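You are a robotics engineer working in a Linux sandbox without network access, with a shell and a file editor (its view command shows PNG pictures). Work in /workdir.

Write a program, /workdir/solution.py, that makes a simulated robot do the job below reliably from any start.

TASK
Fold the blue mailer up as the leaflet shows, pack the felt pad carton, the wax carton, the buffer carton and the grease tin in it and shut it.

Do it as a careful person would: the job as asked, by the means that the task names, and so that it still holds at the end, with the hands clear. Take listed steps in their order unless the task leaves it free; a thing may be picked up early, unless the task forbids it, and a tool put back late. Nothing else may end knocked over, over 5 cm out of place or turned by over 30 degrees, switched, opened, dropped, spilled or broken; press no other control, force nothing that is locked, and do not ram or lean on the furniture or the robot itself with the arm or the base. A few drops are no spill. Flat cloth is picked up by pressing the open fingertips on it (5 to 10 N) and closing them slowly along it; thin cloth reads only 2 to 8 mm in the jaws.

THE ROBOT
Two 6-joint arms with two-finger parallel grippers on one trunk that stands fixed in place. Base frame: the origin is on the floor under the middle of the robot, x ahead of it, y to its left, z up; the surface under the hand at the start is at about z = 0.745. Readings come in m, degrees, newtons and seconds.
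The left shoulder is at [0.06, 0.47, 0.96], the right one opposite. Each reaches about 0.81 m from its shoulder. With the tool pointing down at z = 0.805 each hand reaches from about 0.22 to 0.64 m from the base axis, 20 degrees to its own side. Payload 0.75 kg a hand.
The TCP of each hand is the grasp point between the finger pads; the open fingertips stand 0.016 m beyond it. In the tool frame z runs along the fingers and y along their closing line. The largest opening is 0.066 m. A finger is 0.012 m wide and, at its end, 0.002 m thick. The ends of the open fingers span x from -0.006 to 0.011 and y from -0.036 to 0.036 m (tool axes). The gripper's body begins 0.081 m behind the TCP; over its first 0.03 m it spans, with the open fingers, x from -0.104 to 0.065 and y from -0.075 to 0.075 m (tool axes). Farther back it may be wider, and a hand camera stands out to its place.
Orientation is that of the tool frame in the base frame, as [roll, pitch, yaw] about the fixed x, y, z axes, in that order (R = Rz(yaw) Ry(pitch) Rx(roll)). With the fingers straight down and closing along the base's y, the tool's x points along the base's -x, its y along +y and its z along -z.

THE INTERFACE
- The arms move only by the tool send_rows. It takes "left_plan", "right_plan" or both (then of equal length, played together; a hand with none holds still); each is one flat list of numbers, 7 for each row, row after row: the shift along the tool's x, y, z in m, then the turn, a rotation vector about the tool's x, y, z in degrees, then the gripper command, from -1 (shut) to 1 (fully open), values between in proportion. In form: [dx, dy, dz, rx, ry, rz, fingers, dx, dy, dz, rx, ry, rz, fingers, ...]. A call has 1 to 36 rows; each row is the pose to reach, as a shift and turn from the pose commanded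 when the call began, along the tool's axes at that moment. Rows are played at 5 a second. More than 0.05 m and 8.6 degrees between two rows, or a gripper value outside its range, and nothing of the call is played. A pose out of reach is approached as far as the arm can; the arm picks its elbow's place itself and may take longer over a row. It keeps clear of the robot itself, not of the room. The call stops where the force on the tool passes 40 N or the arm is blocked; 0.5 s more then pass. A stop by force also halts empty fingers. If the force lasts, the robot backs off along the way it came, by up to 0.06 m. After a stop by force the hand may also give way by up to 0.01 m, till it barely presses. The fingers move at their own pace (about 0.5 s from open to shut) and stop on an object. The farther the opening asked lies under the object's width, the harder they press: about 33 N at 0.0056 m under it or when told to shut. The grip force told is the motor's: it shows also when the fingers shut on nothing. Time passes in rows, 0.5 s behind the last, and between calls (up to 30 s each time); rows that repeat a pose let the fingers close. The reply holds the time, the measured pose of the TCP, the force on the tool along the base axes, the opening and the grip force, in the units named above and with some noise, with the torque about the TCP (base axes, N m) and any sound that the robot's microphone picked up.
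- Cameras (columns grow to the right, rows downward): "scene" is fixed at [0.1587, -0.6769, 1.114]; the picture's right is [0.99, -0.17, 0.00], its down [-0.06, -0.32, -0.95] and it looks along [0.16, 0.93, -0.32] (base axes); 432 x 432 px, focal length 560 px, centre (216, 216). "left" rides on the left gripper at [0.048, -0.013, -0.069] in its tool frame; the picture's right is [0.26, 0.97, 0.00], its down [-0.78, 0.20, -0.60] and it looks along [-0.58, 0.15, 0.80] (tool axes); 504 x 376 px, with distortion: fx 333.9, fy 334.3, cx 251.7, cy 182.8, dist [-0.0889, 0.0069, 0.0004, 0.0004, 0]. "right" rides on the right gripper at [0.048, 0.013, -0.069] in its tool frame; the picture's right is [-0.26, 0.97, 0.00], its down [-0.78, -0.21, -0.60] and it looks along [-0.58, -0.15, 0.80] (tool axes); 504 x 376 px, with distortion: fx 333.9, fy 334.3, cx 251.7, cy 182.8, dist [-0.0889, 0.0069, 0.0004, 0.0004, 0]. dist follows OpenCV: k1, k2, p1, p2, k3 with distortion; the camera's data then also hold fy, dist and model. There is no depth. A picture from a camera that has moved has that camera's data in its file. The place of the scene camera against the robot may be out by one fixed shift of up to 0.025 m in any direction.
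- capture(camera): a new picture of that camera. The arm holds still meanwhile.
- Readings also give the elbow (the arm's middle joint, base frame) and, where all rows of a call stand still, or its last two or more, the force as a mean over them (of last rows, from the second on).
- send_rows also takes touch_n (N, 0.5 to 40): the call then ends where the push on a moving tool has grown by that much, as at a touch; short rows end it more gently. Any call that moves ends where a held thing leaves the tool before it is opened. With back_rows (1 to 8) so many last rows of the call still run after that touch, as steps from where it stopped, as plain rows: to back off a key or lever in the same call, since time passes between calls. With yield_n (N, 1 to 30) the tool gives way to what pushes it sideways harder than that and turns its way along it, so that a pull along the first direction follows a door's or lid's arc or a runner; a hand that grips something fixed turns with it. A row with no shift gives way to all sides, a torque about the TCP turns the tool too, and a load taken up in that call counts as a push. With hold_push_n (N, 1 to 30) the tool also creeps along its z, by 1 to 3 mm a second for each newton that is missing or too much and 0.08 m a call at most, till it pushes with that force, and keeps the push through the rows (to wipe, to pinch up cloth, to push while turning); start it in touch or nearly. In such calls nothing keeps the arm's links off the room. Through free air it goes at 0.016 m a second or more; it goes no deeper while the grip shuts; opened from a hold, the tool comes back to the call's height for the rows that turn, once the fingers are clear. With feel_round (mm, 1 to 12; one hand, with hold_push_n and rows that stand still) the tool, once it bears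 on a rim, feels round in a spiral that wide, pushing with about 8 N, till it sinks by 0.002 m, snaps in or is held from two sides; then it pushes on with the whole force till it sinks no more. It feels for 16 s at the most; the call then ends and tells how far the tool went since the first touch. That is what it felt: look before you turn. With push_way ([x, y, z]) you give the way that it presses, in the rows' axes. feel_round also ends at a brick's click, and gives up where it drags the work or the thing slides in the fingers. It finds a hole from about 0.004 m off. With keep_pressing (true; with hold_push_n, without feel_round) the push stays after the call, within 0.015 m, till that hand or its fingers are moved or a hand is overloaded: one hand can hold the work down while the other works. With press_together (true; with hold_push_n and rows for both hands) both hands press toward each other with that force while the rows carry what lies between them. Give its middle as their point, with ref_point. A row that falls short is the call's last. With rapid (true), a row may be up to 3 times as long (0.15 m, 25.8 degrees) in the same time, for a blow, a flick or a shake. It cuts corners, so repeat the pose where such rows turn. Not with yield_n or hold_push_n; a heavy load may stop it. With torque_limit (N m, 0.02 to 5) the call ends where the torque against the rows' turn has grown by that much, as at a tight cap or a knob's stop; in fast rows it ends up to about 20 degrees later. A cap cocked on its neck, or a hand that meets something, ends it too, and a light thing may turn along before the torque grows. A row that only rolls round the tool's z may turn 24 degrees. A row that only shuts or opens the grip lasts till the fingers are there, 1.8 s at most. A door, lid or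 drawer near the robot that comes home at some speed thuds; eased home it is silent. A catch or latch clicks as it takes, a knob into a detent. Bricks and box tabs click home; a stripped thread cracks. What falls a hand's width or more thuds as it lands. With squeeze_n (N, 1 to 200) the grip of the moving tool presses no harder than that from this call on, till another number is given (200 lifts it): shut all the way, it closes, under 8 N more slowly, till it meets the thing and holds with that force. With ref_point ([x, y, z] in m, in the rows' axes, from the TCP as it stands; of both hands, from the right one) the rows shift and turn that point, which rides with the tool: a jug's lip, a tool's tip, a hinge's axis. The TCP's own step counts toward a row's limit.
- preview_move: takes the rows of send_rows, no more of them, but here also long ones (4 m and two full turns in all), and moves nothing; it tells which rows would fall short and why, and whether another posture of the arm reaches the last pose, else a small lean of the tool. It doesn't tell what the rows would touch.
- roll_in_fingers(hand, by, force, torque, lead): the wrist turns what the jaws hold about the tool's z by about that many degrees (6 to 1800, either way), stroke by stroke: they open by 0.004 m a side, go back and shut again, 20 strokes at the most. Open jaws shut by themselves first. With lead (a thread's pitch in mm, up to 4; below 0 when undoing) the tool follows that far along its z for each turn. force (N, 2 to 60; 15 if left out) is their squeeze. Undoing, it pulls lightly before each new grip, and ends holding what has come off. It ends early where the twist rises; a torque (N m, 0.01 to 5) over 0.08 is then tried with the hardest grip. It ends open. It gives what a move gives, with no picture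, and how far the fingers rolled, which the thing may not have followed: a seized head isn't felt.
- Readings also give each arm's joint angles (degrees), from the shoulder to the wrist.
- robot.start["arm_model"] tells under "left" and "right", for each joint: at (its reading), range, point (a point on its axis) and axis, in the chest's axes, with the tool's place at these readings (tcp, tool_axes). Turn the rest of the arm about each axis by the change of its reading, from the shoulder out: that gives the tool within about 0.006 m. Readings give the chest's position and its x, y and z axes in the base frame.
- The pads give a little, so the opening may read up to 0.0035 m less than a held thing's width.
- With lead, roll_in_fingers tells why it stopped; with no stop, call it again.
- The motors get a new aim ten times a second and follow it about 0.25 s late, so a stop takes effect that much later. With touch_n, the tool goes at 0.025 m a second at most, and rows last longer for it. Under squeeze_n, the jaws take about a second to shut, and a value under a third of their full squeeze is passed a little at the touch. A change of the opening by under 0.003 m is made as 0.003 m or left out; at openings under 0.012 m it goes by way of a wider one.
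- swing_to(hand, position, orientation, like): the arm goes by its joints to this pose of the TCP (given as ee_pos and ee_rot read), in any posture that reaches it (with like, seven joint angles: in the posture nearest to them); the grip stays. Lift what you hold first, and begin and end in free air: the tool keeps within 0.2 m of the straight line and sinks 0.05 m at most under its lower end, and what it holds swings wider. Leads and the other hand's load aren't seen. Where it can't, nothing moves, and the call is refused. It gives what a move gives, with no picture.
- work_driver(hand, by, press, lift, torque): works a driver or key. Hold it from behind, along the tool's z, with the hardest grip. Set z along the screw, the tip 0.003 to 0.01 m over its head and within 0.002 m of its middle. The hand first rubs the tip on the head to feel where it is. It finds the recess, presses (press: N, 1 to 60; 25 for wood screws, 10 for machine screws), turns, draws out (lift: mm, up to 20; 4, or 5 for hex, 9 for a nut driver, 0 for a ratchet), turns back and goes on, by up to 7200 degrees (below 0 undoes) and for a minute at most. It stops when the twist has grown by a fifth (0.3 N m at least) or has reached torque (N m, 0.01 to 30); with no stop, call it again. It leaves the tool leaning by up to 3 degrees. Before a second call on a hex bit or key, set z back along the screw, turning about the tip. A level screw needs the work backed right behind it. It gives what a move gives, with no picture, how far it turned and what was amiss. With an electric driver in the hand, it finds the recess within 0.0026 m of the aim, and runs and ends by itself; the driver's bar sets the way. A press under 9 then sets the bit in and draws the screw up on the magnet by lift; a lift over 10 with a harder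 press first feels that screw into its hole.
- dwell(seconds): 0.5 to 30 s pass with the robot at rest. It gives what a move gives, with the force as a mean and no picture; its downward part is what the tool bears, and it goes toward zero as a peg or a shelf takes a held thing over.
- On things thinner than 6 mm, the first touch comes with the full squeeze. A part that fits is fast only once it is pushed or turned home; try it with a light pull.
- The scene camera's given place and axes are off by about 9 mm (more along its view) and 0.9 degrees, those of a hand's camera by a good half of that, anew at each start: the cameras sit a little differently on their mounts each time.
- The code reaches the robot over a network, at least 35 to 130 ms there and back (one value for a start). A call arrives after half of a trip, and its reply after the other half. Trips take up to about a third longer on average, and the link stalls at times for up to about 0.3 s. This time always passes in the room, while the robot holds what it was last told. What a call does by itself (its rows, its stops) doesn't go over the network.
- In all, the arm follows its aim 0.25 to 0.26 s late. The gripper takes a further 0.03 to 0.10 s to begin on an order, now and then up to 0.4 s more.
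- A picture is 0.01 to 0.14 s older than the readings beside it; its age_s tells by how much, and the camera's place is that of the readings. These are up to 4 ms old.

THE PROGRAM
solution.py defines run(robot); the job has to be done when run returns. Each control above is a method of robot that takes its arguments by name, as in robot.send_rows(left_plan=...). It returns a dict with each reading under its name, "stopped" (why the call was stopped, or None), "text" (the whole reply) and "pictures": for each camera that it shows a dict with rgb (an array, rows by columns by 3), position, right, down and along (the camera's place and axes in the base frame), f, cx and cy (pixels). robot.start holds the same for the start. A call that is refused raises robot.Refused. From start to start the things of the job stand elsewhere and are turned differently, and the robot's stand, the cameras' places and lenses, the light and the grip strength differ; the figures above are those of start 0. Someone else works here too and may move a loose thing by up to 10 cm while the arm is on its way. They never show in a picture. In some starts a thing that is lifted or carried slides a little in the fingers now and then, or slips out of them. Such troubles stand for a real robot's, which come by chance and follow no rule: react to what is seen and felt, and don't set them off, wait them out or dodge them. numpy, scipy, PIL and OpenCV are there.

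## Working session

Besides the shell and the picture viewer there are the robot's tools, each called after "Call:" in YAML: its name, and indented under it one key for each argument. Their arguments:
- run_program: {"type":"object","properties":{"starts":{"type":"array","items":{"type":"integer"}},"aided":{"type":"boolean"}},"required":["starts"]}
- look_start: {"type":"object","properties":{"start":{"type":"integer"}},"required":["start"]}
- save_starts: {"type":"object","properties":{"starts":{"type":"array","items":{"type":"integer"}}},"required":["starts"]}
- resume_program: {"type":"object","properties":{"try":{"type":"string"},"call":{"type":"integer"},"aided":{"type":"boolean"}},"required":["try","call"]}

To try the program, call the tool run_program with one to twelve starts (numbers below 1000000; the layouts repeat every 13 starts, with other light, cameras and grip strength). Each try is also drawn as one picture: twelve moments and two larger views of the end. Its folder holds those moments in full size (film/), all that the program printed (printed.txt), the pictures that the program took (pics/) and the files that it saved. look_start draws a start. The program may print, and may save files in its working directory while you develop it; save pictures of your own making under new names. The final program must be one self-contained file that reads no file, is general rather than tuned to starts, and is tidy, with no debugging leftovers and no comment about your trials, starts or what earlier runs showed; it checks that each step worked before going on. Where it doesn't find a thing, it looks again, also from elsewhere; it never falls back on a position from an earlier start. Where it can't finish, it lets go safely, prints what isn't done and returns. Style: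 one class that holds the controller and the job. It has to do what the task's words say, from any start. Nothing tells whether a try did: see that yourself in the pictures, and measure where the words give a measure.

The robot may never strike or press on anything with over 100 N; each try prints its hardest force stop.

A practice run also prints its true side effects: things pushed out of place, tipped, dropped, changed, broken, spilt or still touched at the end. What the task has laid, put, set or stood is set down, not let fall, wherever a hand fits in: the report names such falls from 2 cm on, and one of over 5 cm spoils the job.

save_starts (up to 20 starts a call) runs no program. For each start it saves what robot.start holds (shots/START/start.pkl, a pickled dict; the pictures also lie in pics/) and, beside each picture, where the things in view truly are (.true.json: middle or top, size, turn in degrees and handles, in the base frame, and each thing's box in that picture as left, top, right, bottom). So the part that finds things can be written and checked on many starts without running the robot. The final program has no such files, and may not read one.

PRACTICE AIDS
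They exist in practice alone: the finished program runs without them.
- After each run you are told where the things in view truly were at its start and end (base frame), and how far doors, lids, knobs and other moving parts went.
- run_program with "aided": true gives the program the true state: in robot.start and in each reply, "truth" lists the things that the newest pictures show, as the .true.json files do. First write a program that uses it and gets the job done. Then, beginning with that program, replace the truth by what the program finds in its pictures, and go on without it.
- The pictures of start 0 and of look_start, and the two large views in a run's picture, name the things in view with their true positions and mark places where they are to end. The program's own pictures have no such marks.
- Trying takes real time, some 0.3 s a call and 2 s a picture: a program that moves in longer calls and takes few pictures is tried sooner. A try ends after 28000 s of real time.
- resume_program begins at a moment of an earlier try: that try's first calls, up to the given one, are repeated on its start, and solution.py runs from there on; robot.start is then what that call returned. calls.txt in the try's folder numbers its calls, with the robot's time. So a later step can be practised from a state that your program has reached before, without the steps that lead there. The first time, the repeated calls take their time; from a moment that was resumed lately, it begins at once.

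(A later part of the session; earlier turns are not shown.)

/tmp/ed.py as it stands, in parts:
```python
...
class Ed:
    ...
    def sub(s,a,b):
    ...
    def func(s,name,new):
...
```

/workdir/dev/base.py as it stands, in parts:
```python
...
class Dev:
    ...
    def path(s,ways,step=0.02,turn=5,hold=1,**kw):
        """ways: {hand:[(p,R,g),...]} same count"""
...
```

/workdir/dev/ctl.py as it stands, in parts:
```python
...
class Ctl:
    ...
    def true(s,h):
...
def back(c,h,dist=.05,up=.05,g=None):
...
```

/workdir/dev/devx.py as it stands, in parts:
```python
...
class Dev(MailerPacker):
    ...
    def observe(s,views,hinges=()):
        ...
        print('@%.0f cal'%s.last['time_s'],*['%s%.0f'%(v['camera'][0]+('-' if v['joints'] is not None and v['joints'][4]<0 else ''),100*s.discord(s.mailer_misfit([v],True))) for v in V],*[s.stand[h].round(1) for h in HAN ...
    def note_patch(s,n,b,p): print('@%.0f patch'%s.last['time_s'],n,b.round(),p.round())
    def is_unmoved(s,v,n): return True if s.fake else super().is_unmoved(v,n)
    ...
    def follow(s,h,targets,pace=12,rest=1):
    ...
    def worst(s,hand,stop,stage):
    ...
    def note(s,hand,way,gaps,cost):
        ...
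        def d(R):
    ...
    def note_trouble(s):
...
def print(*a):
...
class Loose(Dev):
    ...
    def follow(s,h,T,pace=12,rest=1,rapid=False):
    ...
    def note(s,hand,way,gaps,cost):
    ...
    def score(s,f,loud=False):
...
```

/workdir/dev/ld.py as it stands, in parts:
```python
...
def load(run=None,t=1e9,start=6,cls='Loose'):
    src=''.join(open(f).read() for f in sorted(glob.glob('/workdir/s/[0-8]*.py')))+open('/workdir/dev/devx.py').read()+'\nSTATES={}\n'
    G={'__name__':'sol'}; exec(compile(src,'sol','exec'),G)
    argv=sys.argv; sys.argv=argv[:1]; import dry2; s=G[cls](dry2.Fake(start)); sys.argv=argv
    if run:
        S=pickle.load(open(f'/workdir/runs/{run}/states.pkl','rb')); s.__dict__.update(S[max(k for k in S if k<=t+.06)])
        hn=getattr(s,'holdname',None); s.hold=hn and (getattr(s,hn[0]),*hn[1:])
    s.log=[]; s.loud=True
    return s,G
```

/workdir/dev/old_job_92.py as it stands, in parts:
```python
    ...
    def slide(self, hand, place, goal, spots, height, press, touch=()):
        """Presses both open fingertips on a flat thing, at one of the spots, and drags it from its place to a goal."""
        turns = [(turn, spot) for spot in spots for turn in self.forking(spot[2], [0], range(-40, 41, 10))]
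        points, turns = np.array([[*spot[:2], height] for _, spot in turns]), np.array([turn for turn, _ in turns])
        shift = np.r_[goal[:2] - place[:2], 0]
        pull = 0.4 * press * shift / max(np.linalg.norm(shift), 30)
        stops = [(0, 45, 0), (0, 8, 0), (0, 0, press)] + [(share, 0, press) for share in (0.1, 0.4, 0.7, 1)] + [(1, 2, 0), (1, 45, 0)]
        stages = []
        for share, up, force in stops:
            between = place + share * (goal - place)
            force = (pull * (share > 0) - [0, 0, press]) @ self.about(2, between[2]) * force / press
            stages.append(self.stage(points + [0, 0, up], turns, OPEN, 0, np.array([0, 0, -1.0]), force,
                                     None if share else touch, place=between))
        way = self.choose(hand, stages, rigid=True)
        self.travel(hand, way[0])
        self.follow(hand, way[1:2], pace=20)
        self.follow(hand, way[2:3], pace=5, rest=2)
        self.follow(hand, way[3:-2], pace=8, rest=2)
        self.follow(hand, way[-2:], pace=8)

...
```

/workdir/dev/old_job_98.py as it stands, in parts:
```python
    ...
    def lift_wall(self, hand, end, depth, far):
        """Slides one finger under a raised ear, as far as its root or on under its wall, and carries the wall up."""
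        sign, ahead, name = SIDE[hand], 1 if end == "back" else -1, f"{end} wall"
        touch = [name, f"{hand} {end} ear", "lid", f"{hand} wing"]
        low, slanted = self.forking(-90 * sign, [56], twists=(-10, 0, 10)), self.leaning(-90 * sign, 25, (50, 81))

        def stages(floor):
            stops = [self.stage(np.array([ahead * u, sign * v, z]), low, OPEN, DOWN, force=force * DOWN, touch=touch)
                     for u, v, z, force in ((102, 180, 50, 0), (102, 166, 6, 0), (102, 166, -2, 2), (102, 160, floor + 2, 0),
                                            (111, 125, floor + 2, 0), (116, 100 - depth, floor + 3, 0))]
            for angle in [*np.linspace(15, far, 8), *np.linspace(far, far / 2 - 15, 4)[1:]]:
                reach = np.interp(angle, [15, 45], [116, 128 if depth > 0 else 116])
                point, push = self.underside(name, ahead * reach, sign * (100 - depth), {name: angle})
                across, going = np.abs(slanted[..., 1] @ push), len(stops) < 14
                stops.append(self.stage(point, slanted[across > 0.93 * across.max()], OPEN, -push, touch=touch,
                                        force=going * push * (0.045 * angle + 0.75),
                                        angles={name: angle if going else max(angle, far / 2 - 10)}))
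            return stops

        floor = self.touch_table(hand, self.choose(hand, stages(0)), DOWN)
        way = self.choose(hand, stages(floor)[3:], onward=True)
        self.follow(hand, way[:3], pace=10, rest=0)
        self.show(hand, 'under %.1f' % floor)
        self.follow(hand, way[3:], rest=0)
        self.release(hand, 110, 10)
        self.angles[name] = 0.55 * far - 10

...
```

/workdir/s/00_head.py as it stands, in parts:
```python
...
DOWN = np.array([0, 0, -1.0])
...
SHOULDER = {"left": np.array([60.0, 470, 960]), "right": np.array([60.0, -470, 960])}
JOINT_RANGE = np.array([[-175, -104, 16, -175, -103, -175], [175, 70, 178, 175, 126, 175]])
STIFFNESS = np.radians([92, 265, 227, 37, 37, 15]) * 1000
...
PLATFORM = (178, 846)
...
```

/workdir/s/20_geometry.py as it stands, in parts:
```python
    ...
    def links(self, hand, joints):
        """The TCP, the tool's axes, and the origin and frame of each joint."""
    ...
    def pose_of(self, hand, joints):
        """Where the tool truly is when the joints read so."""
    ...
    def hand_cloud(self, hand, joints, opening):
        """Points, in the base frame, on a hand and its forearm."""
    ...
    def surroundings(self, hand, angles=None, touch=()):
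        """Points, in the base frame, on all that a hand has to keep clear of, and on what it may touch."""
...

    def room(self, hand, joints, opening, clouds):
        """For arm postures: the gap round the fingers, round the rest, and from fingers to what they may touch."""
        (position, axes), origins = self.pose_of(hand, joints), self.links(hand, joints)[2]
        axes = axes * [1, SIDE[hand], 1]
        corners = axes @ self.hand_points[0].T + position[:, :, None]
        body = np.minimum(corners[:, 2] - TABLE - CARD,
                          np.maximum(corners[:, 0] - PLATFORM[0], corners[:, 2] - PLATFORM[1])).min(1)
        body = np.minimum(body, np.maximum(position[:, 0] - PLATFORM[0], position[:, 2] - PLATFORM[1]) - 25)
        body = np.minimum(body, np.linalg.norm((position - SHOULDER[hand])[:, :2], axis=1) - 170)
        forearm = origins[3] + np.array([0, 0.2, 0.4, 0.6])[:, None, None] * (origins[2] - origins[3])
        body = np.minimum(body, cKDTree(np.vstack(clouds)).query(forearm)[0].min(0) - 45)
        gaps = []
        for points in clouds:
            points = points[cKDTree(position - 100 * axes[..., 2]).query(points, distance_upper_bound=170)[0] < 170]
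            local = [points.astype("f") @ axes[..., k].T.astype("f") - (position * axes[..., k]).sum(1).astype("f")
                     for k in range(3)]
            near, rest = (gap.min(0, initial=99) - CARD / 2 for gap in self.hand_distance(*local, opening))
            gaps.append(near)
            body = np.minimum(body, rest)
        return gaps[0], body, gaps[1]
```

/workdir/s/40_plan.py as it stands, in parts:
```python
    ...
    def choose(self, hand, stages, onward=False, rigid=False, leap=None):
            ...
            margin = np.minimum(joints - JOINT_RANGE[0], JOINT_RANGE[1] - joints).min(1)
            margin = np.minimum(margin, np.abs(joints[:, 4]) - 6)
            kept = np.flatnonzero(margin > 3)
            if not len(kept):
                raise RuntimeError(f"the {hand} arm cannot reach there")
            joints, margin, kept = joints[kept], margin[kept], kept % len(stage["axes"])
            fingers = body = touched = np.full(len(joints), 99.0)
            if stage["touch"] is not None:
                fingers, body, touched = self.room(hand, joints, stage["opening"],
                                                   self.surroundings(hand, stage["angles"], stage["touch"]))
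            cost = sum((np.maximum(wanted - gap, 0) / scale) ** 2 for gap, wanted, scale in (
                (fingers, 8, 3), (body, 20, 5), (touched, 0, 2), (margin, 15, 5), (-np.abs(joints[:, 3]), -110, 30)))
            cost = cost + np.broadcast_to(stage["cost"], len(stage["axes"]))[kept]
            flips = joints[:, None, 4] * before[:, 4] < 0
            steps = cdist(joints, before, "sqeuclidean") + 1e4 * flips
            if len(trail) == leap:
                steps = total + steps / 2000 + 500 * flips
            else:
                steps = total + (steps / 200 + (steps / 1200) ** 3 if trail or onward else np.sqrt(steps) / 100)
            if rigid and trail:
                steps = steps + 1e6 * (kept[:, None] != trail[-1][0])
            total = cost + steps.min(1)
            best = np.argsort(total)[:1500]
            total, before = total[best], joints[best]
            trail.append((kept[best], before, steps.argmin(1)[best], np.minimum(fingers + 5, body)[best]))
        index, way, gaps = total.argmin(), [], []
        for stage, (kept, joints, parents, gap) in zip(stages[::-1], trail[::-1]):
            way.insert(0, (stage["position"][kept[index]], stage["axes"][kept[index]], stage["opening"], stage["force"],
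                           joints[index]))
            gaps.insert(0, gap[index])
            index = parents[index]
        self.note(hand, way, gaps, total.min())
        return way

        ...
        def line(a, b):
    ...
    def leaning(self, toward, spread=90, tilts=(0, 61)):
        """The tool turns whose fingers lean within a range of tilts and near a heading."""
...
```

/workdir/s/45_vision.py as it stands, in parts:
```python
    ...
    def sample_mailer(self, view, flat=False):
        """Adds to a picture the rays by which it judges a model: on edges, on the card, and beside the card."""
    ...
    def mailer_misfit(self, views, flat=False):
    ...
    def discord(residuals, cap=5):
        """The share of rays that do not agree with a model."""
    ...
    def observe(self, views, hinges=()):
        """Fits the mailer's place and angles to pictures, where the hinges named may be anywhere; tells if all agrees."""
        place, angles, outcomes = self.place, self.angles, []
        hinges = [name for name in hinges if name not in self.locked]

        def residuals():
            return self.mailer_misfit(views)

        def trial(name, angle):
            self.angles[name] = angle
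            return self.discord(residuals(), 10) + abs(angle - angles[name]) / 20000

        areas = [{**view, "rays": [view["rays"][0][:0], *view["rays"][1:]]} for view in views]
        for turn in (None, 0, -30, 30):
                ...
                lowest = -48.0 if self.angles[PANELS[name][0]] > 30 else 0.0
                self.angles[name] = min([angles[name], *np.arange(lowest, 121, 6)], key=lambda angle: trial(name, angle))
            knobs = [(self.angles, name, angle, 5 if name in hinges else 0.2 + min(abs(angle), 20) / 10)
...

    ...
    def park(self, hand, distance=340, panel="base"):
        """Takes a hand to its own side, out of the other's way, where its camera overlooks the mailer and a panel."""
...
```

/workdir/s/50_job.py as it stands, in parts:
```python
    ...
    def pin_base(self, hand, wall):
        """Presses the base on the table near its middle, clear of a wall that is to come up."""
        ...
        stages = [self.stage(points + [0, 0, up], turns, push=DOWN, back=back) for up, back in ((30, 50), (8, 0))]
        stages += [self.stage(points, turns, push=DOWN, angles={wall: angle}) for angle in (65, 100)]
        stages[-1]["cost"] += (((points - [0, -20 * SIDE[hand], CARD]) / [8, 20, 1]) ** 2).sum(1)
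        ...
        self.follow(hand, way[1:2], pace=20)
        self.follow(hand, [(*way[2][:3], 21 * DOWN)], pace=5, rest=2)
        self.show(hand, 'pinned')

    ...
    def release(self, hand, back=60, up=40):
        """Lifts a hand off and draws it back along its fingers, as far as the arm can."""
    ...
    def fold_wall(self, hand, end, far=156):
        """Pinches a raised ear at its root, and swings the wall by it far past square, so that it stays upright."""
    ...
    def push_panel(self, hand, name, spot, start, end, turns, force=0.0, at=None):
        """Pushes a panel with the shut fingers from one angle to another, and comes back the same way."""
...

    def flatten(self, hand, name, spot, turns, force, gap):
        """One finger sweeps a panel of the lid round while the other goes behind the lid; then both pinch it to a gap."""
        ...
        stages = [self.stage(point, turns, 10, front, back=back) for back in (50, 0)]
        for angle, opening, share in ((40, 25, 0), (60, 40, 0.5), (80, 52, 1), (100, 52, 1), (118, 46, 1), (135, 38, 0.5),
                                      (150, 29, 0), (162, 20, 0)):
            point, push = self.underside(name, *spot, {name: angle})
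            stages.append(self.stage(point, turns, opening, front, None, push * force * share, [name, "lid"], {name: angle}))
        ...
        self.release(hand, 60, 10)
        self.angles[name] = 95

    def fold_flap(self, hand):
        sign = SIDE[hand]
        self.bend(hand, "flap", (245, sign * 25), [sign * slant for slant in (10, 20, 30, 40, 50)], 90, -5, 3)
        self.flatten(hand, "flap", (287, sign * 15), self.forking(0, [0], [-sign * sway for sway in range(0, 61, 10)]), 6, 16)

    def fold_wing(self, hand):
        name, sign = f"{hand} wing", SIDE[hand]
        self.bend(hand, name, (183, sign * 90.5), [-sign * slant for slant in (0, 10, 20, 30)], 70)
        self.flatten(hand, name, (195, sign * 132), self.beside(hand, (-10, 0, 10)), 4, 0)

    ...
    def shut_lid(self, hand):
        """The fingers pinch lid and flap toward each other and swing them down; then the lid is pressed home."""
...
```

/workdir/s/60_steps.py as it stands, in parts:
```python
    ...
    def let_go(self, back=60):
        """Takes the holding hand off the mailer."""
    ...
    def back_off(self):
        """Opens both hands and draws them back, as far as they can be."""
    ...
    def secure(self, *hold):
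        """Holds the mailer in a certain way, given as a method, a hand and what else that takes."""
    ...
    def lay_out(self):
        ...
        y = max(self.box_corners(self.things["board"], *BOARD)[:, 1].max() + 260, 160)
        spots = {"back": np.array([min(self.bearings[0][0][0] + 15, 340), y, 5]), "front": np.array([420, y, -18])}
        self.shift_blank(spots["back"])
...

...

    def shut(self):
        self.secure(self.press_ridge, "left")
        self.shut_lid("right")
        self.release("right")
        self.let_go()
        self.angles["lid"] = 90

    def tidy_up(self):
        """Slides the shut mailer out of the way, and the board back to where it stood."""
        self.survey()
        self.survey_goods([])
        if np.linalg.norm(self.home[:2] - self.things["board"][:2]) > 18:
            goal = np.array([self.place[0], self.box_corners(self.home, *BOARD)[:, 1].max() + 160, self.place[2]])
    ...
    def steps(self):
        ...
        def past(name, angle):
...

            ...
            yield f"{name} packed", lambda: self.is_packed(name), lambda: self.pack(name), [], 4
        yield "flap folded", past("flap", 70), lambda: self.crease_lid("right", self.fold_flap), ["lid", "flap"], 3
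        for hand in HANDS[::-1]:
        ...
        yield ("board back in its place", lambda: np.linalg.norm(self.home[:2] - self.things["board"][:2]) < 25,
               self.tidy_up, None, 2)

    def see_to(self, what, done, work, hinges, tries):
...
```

```bash
cd /workdir && tail -14 runs/118_start35/calls.txt | tr '\n' ';'; python3 - <<'P'
import sys; sys.path.insert(0,'dev')
from ld import *
S=pickle.load(open('runs/118_start35/states.pkl','rb'))
s,G=load('118_start35',287.5)
for t in sorted(S):
    if t>280:
        for h in ('left','right'):
            q=S[t]['joints'][h]; p,R=s.pose_of(h,q); print(t,h[0],q.round(),p.round(),'f',R[:,2].round(2),'sent',S[t]['sent'][h][0].round(),'wrist',s.links(h,q)[2][3].round(),'elbow',s.links(h,q)[2][2].round())
ch=s.choose
def c(h,st,*a,**k):
    w=ch(h,st,*a,**k); 
    for x,y in zip(w,st): print(x[4].round(),x[0].round(),'f',x[1][:,2].round(2),'cam',x[1][:,0].round(2), s.worst(h,x,y), s.hand_cloud(h,x[4],0)[:-48].min(0).round())
    return w
s.choose=c; s.approach=lambda *a:None
np.set_printoptions(precision=2)
s.pin_base('right','back wall')
L=pickle.load(open('runs/118_start35/log.pkl','rb')); print(L[0][1]['text'][:600])
C=pickle.load(open('runs/118_start35/caps.pkl','rb'))
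import cv2
cv2.imwrite('/tmp/a.png',np.hstack([c['pic']['rgb'][:,:,::-1] for c in C]+[cv2.resize(cv2.imread('runs/118_start35/pics/000_scene.png'),(432,432))]))
P
```

```text
133 291.1 s swing_to;134 291.9 s swing_to;135 292.0 s capture;136 292.9 s swing_to;137 294.1 s send_rows;138 295.7 s send_rows;139 296.5 s swing_to;140 297.5 s swing_to;141 298.9 s send_rows;142 300.5 s send_rows;143 301.4 s swing_to;144 303.0 s send_rows;145 303.9 s swing_to;146 304.1 s capture;283.0 l [ -12.  -33.  148. -120.  -67.  -85.] [274. 352. 995.] f [ 0.3 -0.8 -0.6] sent [273. 351. 990.] wrist [ 215.  503. 1114.] elbow [ -49.  447. 1245.]
283.0 r [ 55.  44.  60. -46. -15. -99.] [ 472.  143. 1055.] f [ 0.5  0.9 -0.1] sent [ 455.  154. 1065.] wrist [ 374.  -28. 1065.] elbow [ 205. -266. 1135.]
287.0 l [ -12.  -33.  148. -120.  -67.  -85.] [274. 352. 995.] f [ 0.3 -0.8 -0.6] sent [273. 351. 990.] wrist [ 215.  503. 1114.] elbow [ -49.  447. 1245.]
287.0 r [  68.   46.   67.   17.   41. -104.] [259. 120. 838.] f [-0.   0.5 -0.9] sent [252. 127. 844.] wrist [ 257.   26. 1010.] elbow [ 155. -231. 1126.]
289.2 l [ -12.  -33.  148. -120.  -67.  -85.] [274. 352. 995.] f [ 0.3 -0.8 -0.6] sent [273. 351. 990.] wrist [ 215.  503. 1114.] elbow [ -49.  447. 1245.]
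289.2 r [  69.   57.   58.   18.   38. -103.] [257. 145. 773.] f [-0.   0.5 -0.9] sent [252. 158. 786.] wrist [255.  50. 945.] elbow [ 160. -204. 1073.]
291.9 l [ -12.  -31.  150. -120.  -67.  -84.] [269. 351. 985.] f [ 0.3 -0.8 -0.6] sent [269. 351. 983.] wrist [ 216.  502. 1105.] elbow [ -43.  449. 1247.]
291.9 r [  69.   58.   58.   18.   39. -105.] [255. 141. 764.] f [-0.1  0.5 -0.9] sent [252. 152. 780.] wrist [256.  49. 937.] elbow [ 161. -203. 1070.]
294.1 l [ -12.  -30.  150. -121.  -68.  -84.] [268. 351. 981.] f [ 0.2 -0.8 -0.6] sent [267. 351. 979.] wrist [ 217.  503. 1101.] elbow [ -39.  450. 1249.]
294.1 r [  69.   58.   58.   18.   39. -105.] [255. 141. 764.] f [-0.1  0.5 -0.9] sent [252. 152. 780.] wrist [256.  49. 937.] elbow [ 161. -203. 1070.]
295.7 l [ -32.  -36.  140. -129.  -91.  -82.] [ 250.  404. 1043.] f [ 0.2 -0.8 -0.6] sent [ 251.  405. 1044.] wrist [ 199.  556. 1164.] elbow [ -48.  403. 1238.]
295.7 r [  69.   58.   58.   18.   39. -105.] [255. 141. 764.] f [-0.1  0.5 -0.9] sent [252. 152. 780.] wrist [256.  49. 937.] elbow [ 161. -203. 1070.]
298.9 l [ -31.  -35.  141. -129.  -91.  -82.] [ 248.  403. 1036.] f [ 0.2 -0.8 -0.6] sent [ 249.  403. 1035.] wrist [ 201.  556. 1157.] elbow [ -45.  406. 1240.]
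298.9 r [  69.   58.   58.   18.   39. -104.] [255. 141. 765.] f [-0.1  0.5 -0.9] sent [252. 152. 781.] wrist [256.  49. 938.] elbow [ 161. -203. 1070.]
300.5 l [ -31.  -35.  141. -129.  -91.  -82.] [ 248.  403. 1036.] f [ 0.2 -0.8 -0.6] sent [ 249.  403. 1035.] wrist [ 201.  556. 1157.] elbow [ -45.  406. 1240.]
300.5 r [  68.   43.   70.   18.   42. -105.] [259. 107. 846.] f [-0.1  0.5 -0.9] sent [258. 114. 863.] wrist [ 260.   16. 1019.] elbow [ 155. -240. 1137.]
303.9 l [ -49.  -36.  159. -121.  -76.  -91.] [255. 441. 963.] f [ 0.6 -0.6 -0.6] sent [256. 442. 964.] wrist [ 142.  563. 1074.] elbow [ -24.  374. 1238.]
303.9 r [  68.   44.   70.   18.   42. -105.] [256. 106. 842.] f [-0.1  0.5 -0.9] sent [254. 115. 856.] wrist [ 259.   16. 1016.] elbow [ 155. -238. 1136.]
choose r q5 41 cost 45 gap 36 18 10 -10 | 90/30/-120 90/30/-120 90/30/-120 90/30/-120 lid:b[  24   64 -103] -8 rw:b[  34   30 -176] -1
[  68.   46.   67.   17.   41. -104.] [259. 120. 838.] f [-0.04  0.5  -0.87] cam [ 0.9  -0.37 -0.25] board:b[ 161 -204  -52] 129 left:b[-122  222  -34] 147 [153. -37. 821.]
[  69.   57.   58.   18.   38. -104.] [258. 145. 773.] f [-0.04  0.5  -0.87] cam [ 0.9  -0.37 -0.25] board:b[ 145 -198 -119] 123 buffer carton:b[ 174 -224 -161] 149 [151. -13. 756.]
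[  69.   58.   58.   18.   38. -104.] [258. 145. 765.] f [-0.04  0.5  -0.87] cam [ 0.9  -0.37 -0.25] bw:b[ 90  30 -34] 30 lid:b[ 98  36 -57] 33 [151. -13. 748.]
[  69.   58.   58.   18.   38. -104.] [258. 145. 765.] f [-0.04  0.5  -0.87] cam [ 0.9  -0.37 -0.25] lid:b[  24   64 -103] -8 rw:b[  34   30 -176] -1 [151. -13. 748.]
time_s: 303.9
left_ee_pos: [0.2555, 0.4422, 0.963]
left_ee_rot: [142.4, -45.9, 0.3]
left_force: [3.6, 2.4, 1.6]
left_moment: [0.01, 0.12, 0.0]
left_width: 0.0657
left_finger_force: 0.1
left_joint angles: [-49.1, -35.8, 0.0, 159.1, -121.3, -76.5, -90.8]
left_elbow: [-0.023, 0.374, 1.2383]
right_ee_pos: [0.2524, 0.1105, 0.84]
right_ee_rot: [-153.5, 10.2, -15.5]
right_force: [3.4, 7.1, -0.1]
right_moment: [-0.12, 0.03, -0.04]
right_width: 0.0141
right_finger_force: 0.1
right_joint angles: [67.8, 43.7, 0.0, 69.9, 18.1, 42.1, -105.2]
right_elbow: [0.155, -0.2379, 1.136]
chest position: [0.0001, 0.0
```

View /tmp/a.png

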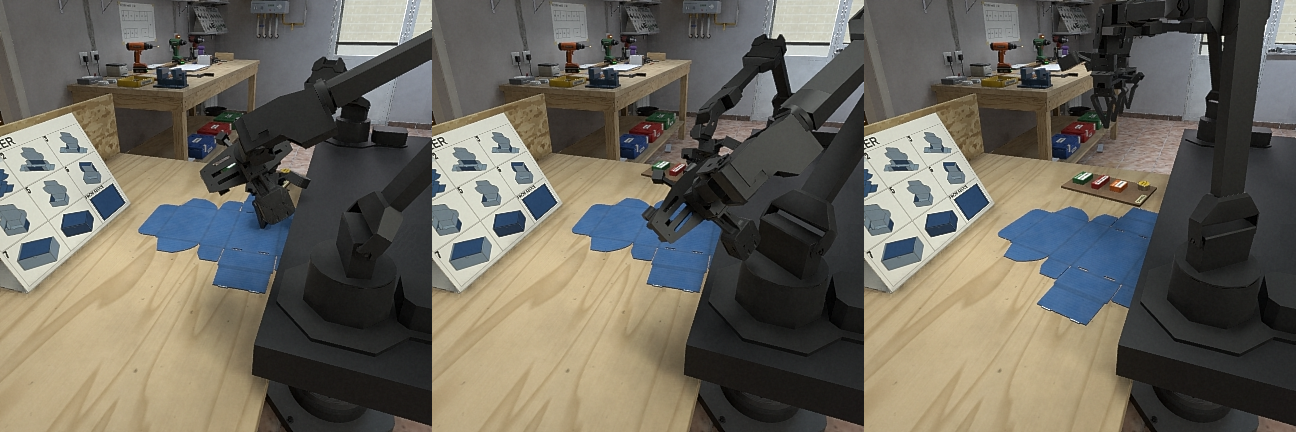

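```bash
cd /workdir && ls shots/9 shots/9/pics; python3 - <<'P'
import pickle,json,numpy as np,cv2,glob
ims=[]
for k in range(13):
    st=pickle.load(open(f'shots/{k}/start.pkl','rb')); d=st['pictures']['scene']
    tr=json.load(open(glob.glob(f'shots/{k}/pics/*scene.true.json')[0])); tr=tr if isinstance(tr,list) else tr.get('things',tr)
    m=[t for t in tr if t['name']=='blue mailer']
    P=np.array(d['position']); A=np.c_[d['right'],d['down'],d['along']]
    X,Y=np.meshgrid(np.arange(100,900,2.5),np.arange(650,-250,-2.5)); g=np.stack([X,Y,X*0+745],-1)/1000
    c=(g-P)@A; u=c[...,0]/c[...,2]*d['f']+d['cx']; v=c[...,1]/c[...,2]*d['f']+d['cy']
    im=cv2.remap(d['rgb'],u.astype('f'),v.astype('f'),1)[:,:,::-1].copy()
    for x in range(200,900,100): cv2.line(im,(int((x-100)/2.5),0),(int((x-100)/2.5),359),(0,0,255) if x==600 else (90,90,90),1)
    for y in (0,160,400): cv2.line(im,(0,int((650-y)/2.5)),(319,int((650-y)/2.5)),(90,90,90),1)
    cv2.putText(im,str(k),(3,20),0,.7,(0,255,255),2); ims.append(im)
ims+= [ims[0]*0]*2
cv2.imwrite('/tmp/a.png',np.vstack([np.hstack(ims[i:i+5]) for i in (0,5,10)]))
P
```

```text
shots/9:
pics
start.pkl

shots/9/pics:
000_left.json
000_left.png
000_left.true.json
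000_right.json
000_right.png
000_right.true.json
000_scene.json
000_scene.png
000_scene.true.json
```

View /tmp/a.png

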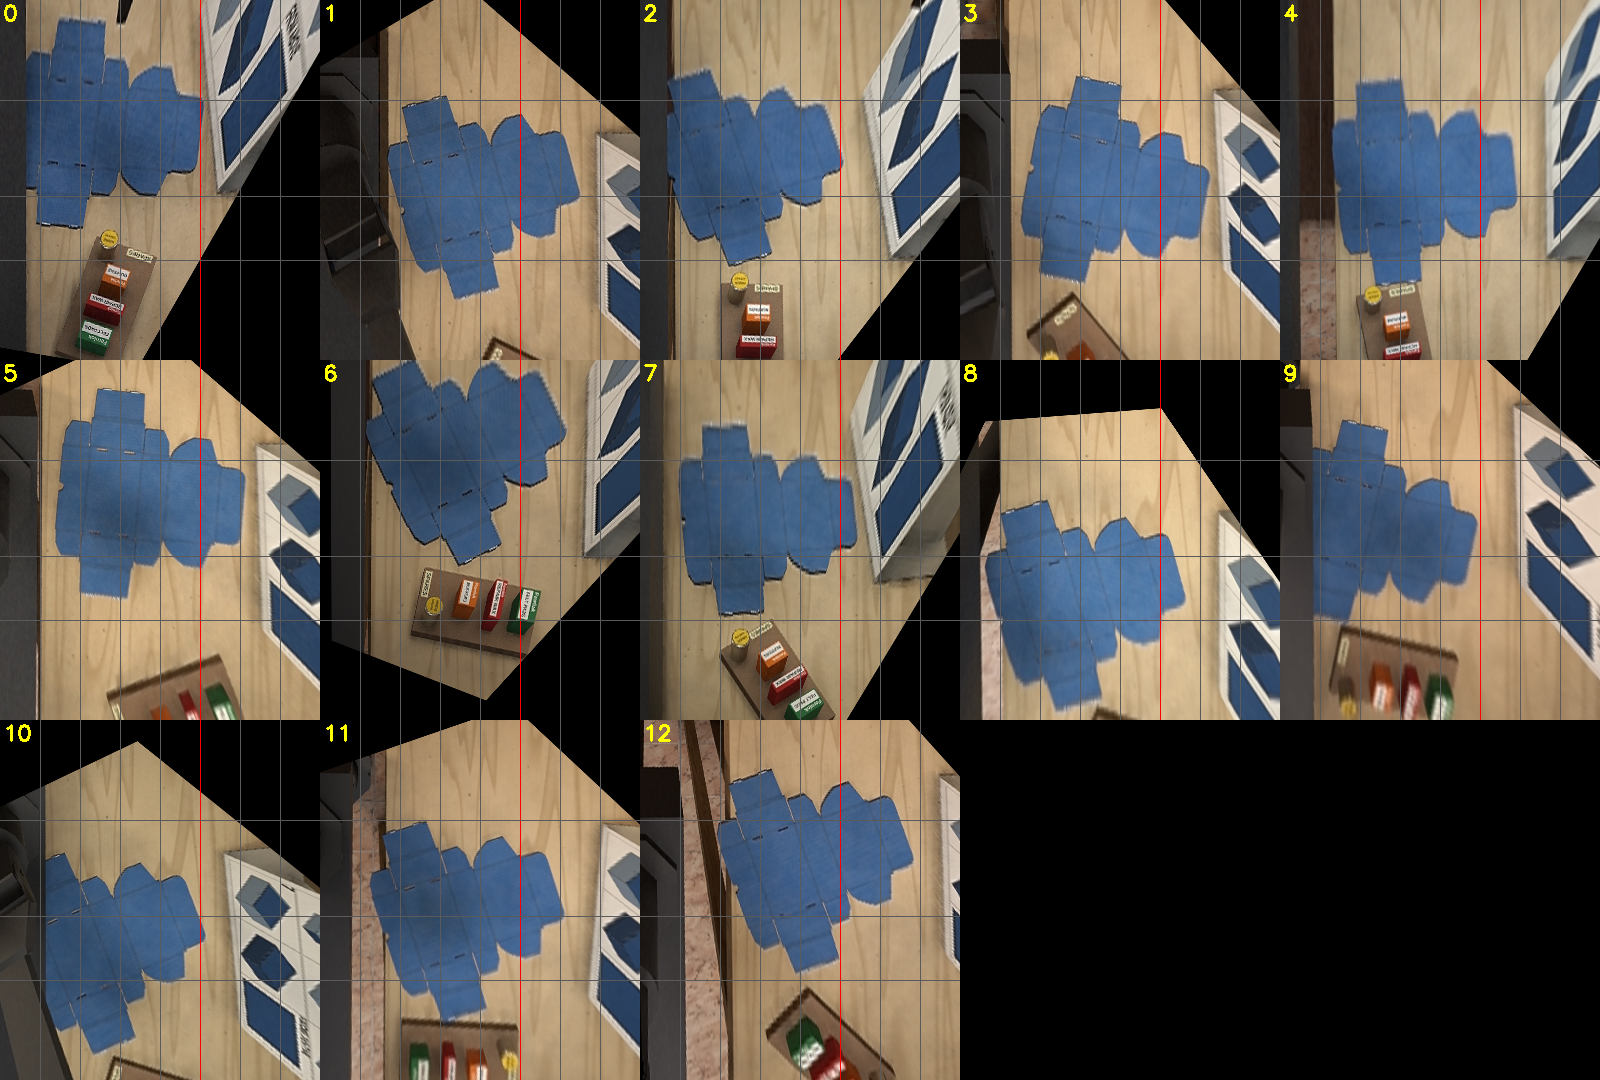

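```bash
cd /workdir && python3 - <<'P'
import sys; sys.path.insert(0,'dev')
from ed import Ed
with Ed('s/20_geometry.py') as e:
    e.sub('''    def room(self, hand, joints, opening, clouds):
        """For arm postures: the gap round the fingers, round the rest, and from fingers to what they may touch."""''',
    '''    def room(self, hand, joints, opening, clouds, press=0.0):
        """For arm postures: the gap round the fingers, round the rest, and from fingers to what they may touch.

        A hand that is to press down is aimed lower than it gets, and that aim has to clear the robot's platform too.
        """''')
    e.sub("np.maximum(corners[:, 0] - PLATFORM[0], corners[:, 2] - PLATFORM[1])).min(1)","np.maximum(corners[:, 0] - PLATFORM[0], corners[:, 2] - 2.5 * press - PLATFORM[1])).min(1)")
    e.sub("""        body = np.minimum(body, np.linalg.norm((position - SHOULDER[hand])[:, :2], axis=1) - 170)
""","""        body = np.minimum(body, np.linalg.norm((position - SHOULDER[hand])[:, :2], axis=1) - 170)
        body = np.minimum(body, np.linalg.norm(corners[:, :2] - SHOULDER[hand][:2, None], axis=1).min(1) - SHOULDER_RADIUS)
""")
with Ed('s/00_head.py') as e:
    e.sub("JOINT_RANGE =","SHOULDER_RADIUS = 90\nJOINT_RANGE =")
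with Ed('s/40_plan.py') as e:
    e.sub("""                fingers, body, touched = self.room(hand, joints, stage["opening"],
                                                   self.surroundings(hand, stage["angles"], stage["touch"]))
""","""                clouds = self.surroundings(hand, stage["angles"], stage["touch"])
                fingers, body, touched = self.room(hand, joints, stage["opening"], clouds, max(-stage["force"][2], 0))
""")
    e.sub("steps.argmin(1)[best], np.minimum(fingers + 5, body)[best]))","steps.argmin(1)[best]))\n            self.note_gaps(np.minimum(fingers + 5, body)[best], len(trail))")
    e.sub("""        index, way, gaps = total.argmin(), [], []
        for stage, (kept, joints, parents, gap) in zip""","""        index, way = total.argmin(), []
        for stage, (kept, joints, parents) in zip""")
    e.sub("""            gaps.insert(0, gap[index])
""","""            self.note_gap(index, len(way))
""")
    e.sub("self.note(hand, way, gaps, total.min())","self.note(hand, way, self.gaps, total.min())")
with Ed('dev/devx.py') as e:
    e.sub("    def note_patch(","""    def note_gaps(s,g,n): s.G=([] if n==1 else s.G)+[g]
    def note_gap(s,i,n): s.gaps=[s.G[-n][i]]+([] if n==1 else s.gaps)
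    def note_patch(""")
with Ed('s/45_vision.py') as e:
    e.sub("""                self.angles[name] = min([angles[name], *np.arange(lowest, 121, 6)], key""","""                highest = 46 if name.endswith("ear") and angles[name] < 46 else 121
                self.angles[name] = min([angles[name], *np.arange(lowest, highest, 6)], key""")
    e.sub('''where the hinges named may be anywhere; tells if all agrees."""''','''where the hinges named may be anywhere; tells if all agrees.

        An ear is easily hidden, so it is not looked for inside the mailer before it has been swept in.
        """''')
with Ed('s/50_job.py') as e:
    e.sub("push=DOWN, angles={wall: angle}) for angle in (65, 100)]","push=DOWN, force=21 * DOWN, angles={wall: angle}) for angle in (65, 100)]")
    e.sub("self.follow(hand, [(*way[2][:3], 21 * DOWN)], pace=5, rest=2)","self.follow(hand, way[2:3], pace=5, rest=2)")
    e.sub("def flatten(self, hand, name, spot, turns, force, gap):","def flatten(self, hand, name, spot, turns, force, far, gap):")
    e.sub("""        for angle, opening, share in ((40, 25, 0), (60, 40, 0.5), (80, 52, 1), (100, 52, 1), (118, 46, 1), (135, 38, 0.5),
                                      (150, 29, 0), (162, 20, 0)):
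""","""        sweep = ((40, 25, 0), (60, 40, 0.5), (80, 52, 1), (100, 52, 1), (118, 46, 1), (135, 38, 0.5), (150, 29, 0), (162, 20, 0))
        for angle, opening, share in (stop for stop in sweep if stop[0] <= far):
""")
    e.sub("self.angles[name] = 95","self.angles[name] = 0.55 * far")
    e.sub("""    def fold_flap(self, hand):
""","""    def fold_flap(self, hand):
        \"\"\"Creases the flap so that it stays well short of square: its spring is what keeps the lid shut.\"\"\"
""")
    e.sub("range(0, 61, 10)]), 6, 16)","range(0, 61, 10)]), 6, 138, 27)")
    e.sub("""    def fold_wing(self, hand):
""","""    def fold_wing(self, hand):
        \"\"\"Creases a wing flat, so that it stays square and goes in between the side walls.\"\"\"
""")
    e.sub("(-10, 0, 10)), 4, 0)","(-10, 0, 10)), 4, 172, 0)")
with Ed('s/60_steps.py') as e:
    e.sub("min(self.bearings[0][0][0] + 15, 340)","np.clip(self.bearings[0][0][0] + 15, 305, 340)")
    e.func('shut','''    def shut(self):
        """Swings the lid down with its flap tucked in, or presses it home where it only stands ajar."""
        if self.angles["lid"] < 68:
            self.secure(self.press_ridge, "left")
            self.shut_lid("right")
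            self.release("right")
            self.let_go()
        else:
            self.push_panel("left" if self.place[1] > 120 else "right", "lid", (228, 0), self.angles["lid"] - 8, 91,
                            self.leaning(0, 180, (0, 31)), 18)
        self.angles.update(lid=90, flap=90)
''')
    e.sub('past("flap", 70)','past("flap", 62)')
    e.sub("""               self.tidy_up, None, 2)
""","""               self.tidy_up, ["lid"], 3)
        yield "lid still shut", past("lid", 86), self.shut, ["lid"], 3
""")
    e.func('see_to','''    def attempt(self, what, work, *arguments):
        """Tells whether a piece of work went through; if not, says why and draws the hands back."""
        try:
            work(*arguments)
        except (RuntimeError, self.robot.Refused) as trouble:
            print(f"{what}: {trouble}")
            self.note_trouble()
            self.back_off()
            return False
        return True

    def see_to(self, what, done, work, hinges, tries):
        """Works at a step and looks at the outcome, till it is done or the tries are used up."""
        for _ in range(tries):
            if done():
                return
            self.attempt(what, work)
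            if hinges is not None and not any(self.attempt(what, self.survey, *hinges) for _ in range(3)):
                raise RuntimeError("the outcome cannot be seen")
        if not done():
            raise RuntimeError(f"no success in {tries} tries")
''')
P
cat > /tmp/t.py <<'P'
import sys; sys.path.insert(0,'/workdir/dev')
from ld import *
s,G=load('118_start35',287.5)
for q in ([-49.1,-35.8,159.1,-121.3,-76.5,-90.8],[-12,-33,148,-120,-67,-85],[-32,-36,140,-129,-91,-82]):
    q=np.array(q,float); C=s.hand_cloud('left',q,66)[:-48]; o=s.links('left',q)[2]
    seg=np.linspace(o[1],o[2],30); print(np.linalg.norm(C[:,:2]-G['SHOULDER']['left'][:2],axis=1).min(), np.linalg.norm(C[:,None]-seg,axis=2).min(), C[:,0].min(), C[:,2].min())
for x in (290,305,320):
    s,G=load('118_start35',287.5); s.place=np.array([x,160,5.]); s.approach=lambda *a:None
    print(x,s.score(lambda:s.pin_base('right','back wall'),True), s.hand_cloud('right',s.joints['right'],0)[:-48].min(0))
    print(s.score(lambda:s.park('left'),True),s.joints['left'])
    print(s.score(lambda:s.fold_wall('left','back')))
s,G=load('118_start38',1590); s.holder=s.hold=None
for p in ((406,68,-21),(420,201,-21),(420,260,-10)):
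    s.place=np.array(p,float); s.angles['lid']=78; s.park('left'); s.park('right'); print(s.score(s.shut,True))
# ear search
import cv2
O=pickle.load(open('runs/118_start38/obs.pkl','rb')); o=O[13]
s.offset,s.mount,s.stand=o['offset'],o['mount'],o['stand']; s.locked=set(); s.place=o['place'].copy(); s.angles=dict(o['angles'])
V=[s.sample_mailer({**v,'rgb':cv2.imdecode(v['rgb'],1).astype('f')}) for v in o['views']]
G['MailerPacker'].observe(s,V,o['hinges']); print({k:round(s.angles[k]) for k in o['hinges']})
for a in (-10,30,60,93): s.angles['right front ear']=a; print(a,[round(s.discord(s.mailer_misfit([v]),10),3) for v in V])
cv2.imwrite('/tmp/a.png',np.hstack([cv2.resize(v['rgb'].clip(0,255).astype('u1')[:,:,::-1],(500,400)) for v in V]))
P
python3 /tmp/t.py 2>&1 | cut -c1-200
```

```text
45.70159288048068 45.74185380157003 81.7748707050527 926.4350809979843
96.8375470711279 106.17017910306028 155.49954401784726 964.8055289680973
86.42938527412086 109.32374989688377 128.62688442531177 1014.5476711498726
choose r q5 34 cost 41 gap 33 11 7 -4 | 72/32/-162 72/32/-162 72/32/-162 72/32/-162 lid:b[-29  72 -98] -3 rw:b[  26   75 -110] -0
290 pin_:41/-4 [184.9  -3.8 748. ]
choose l q5 -61 cost 0 gap 20 | -73/54/23
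 [  -7.4  -26.8  148.3 -116.7  -61.   -87.7]
fold:144/-14
choose r q5 27 cost 20 gap 20 15 15 2 | 56/36/-146 56/36/-146 56/36/-146 56/36/-146 lid:b[  6  78 -79] 3 rw:b[ 37  79 -85] 4
305 pin_:20/2 [192.9  -3.  748. ]
choose l q5 -60 cost 0 gap 35 | -73/54/23
 [  -6.9  -23.4  145.9 -116.   -60.2  -88.5]
fold:112/-1
choose r q5 27 cost 10 gap 23 18 18 12 | 56/36/-146 56/36/-146 56/36/-146 56/36/-146
320 pin_:10/12 [196.   -4.1 748. ]
choose l q5 -59 cost 0 gap 40 | -73/54/23
 [  -6.4  -20.2  143.4 -115.5  -59.5  -89. ]
fold:95/8
choose l q5 78 cost 0 gap 40 | -96/22/177
choose r q5 72 cost 0 gap 40 | 111/10/150
choose r q5 60 cost 1 gap 40 23 16 17 | 90/20/-180 90/20/-180 90/20/-180 90/20/-180
push:1/16
choose l q5 87 cost 0 gap 40 | -114/14/-165
choose r q5 69 cost 0 gap 40 | 111/20/150
choose l q5 76 cost 1 gap 34 21 15 15 | -117/22/-168 -117/22/-168 -117/22/-168 -117/22/-168
push:1/15
choose l q5 86 cost 0 gap 40 | -125/14/-150
choose r q5 63 cost 0 gap 40 | 73/22/-168
choose l q5 83 cost 1 gap 40 21 15 16 | -135/28/-150 -135/28/-150 -135/28/-150 -135/28/-150
push:1/15
{'front wall': 79, 'right front ear': -1, 'left front ear': 1}
-10 [np.float64(0.01), np.float64(0.063), np.float64(0.094)]
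30 [np.float64(0.01), np.float64(0.064), np.float64(0.094)]
60 [np.float64(0.01), np.float64(0.064), np.float64(0.094)]
93 [np.float64(0.01), np.float64(0.063), np.float64(0.071)]
```

View /tmp/a.png

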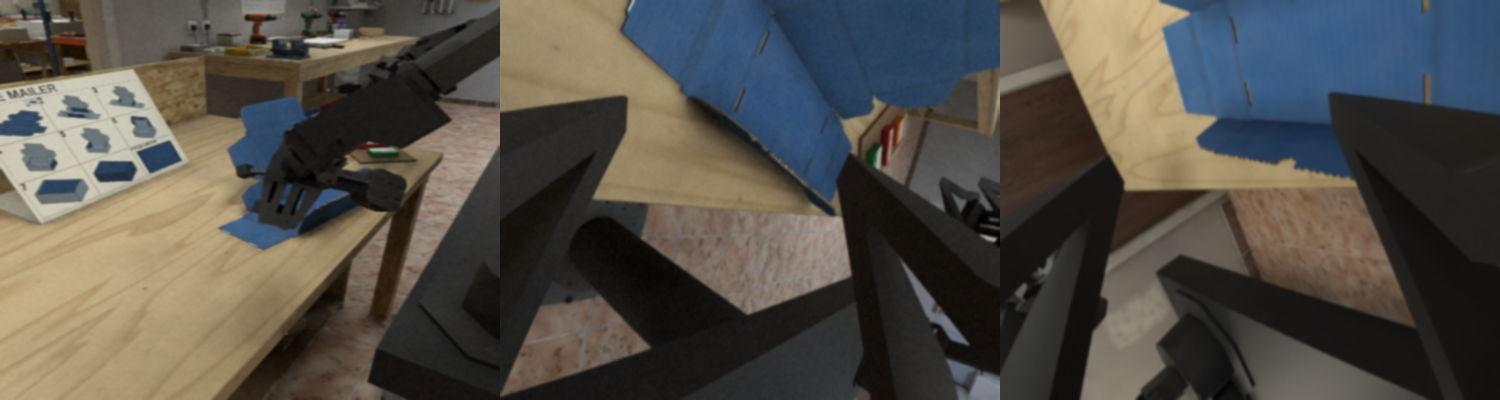

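```bash
cd /workdir && wc -l s/*.py && ls dev && cat dev/final.py && cat dev/j.sh
```

```text
   72 s/00_head.py
   33 s/10_init.py
  171 s/20_geometry.py
  125 s/30_motion.py
  130 s/40_plan.py
  267 s/45_vision.py
  102 s/47_goods.py
  477 s/50_job.py
  331 s/60_steps.py
 1708 total
base.py
cam.py
ctl.py
cv.py
devx.py
dry.py
dry2.py
e1.py
e10.py
e11.py
e12.py
e13.py
e14.py
e15.py
e16.py
e17.py
e18.py
e19.py
e2.py
e20.py
e21.py
e22.py
e23.py
e24.py
e25.py
e26.py
e27.py
e28.py
e29.py
e3.py
e30.py
e31.py
e32.py
e33.py
e34.py
e35.py
e36.py
e37.py
e38.py
e39.py
e4.py
e40.py
e41.py
e42.py
e43.py
e44.py
e45.py
e46.py
e47.py
e48.py
e49.py
e5.py
e50.py
e51.py
e6.py
e60.py
e61.py
e62.py
e63.py
e64.py
e65.py
e66.py
e67.py
e68.py
e7.py
e8.py
e9.py
ed.py
ej.py
errfit.py
final.py
g1.py
geo.py
j.sh
kin.py
lay.py
ld.py
mk.sh
mk2.sh
obs.py
old_job_101.py
old_job_66.py
old_job_74.py
old_job_92.py
old_job_98.py
old_job_T.py
old_job_fork.py
old_job_splint.py
outline.py
outline2.py
p.sh
pv.py
sheet.py
srch.py
sum.sh
sysid.py
true4.py
vis.py
import glob,re
src=''.join(open(f).read() for f in sorted(glob.glob('/workdir/s/[0-8]*.py')))
src=re.sub(r'(?m)^ *self\.(show|note\w*)\(.*\)\n','',src)
src=src.replace('    def note(self, *what):\n        pass\n','')
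src=re.sub(r'\n{3,}(?=    )','\n\n',src).rstrip()+'\n\n\ndef run(robot):\n    MailerPacker(robot).run()\n'
compile(src,'s','exec'); open('/workdir/solution.py','w').write(src); print(src.count('\n'),'lines')
#!/bin/bash
# j.sh LAST [RUN [CALL]] : job build up to step LAST; PRE = python lines run before the job; NODRY skips the dry run
cd /workdir; (sed "s/    s.job(None,LAST)/    ${PRE:-pass}; s.job(${FIRST:-None},$1)/" dev/ej.py) > /tmp/ej.py; dev/mk2.sh /tmp/ej.py "${@:2}" > /tmp/o.txt; tail -${N:-1} /tmp/o.txt | cut -c1-190
```

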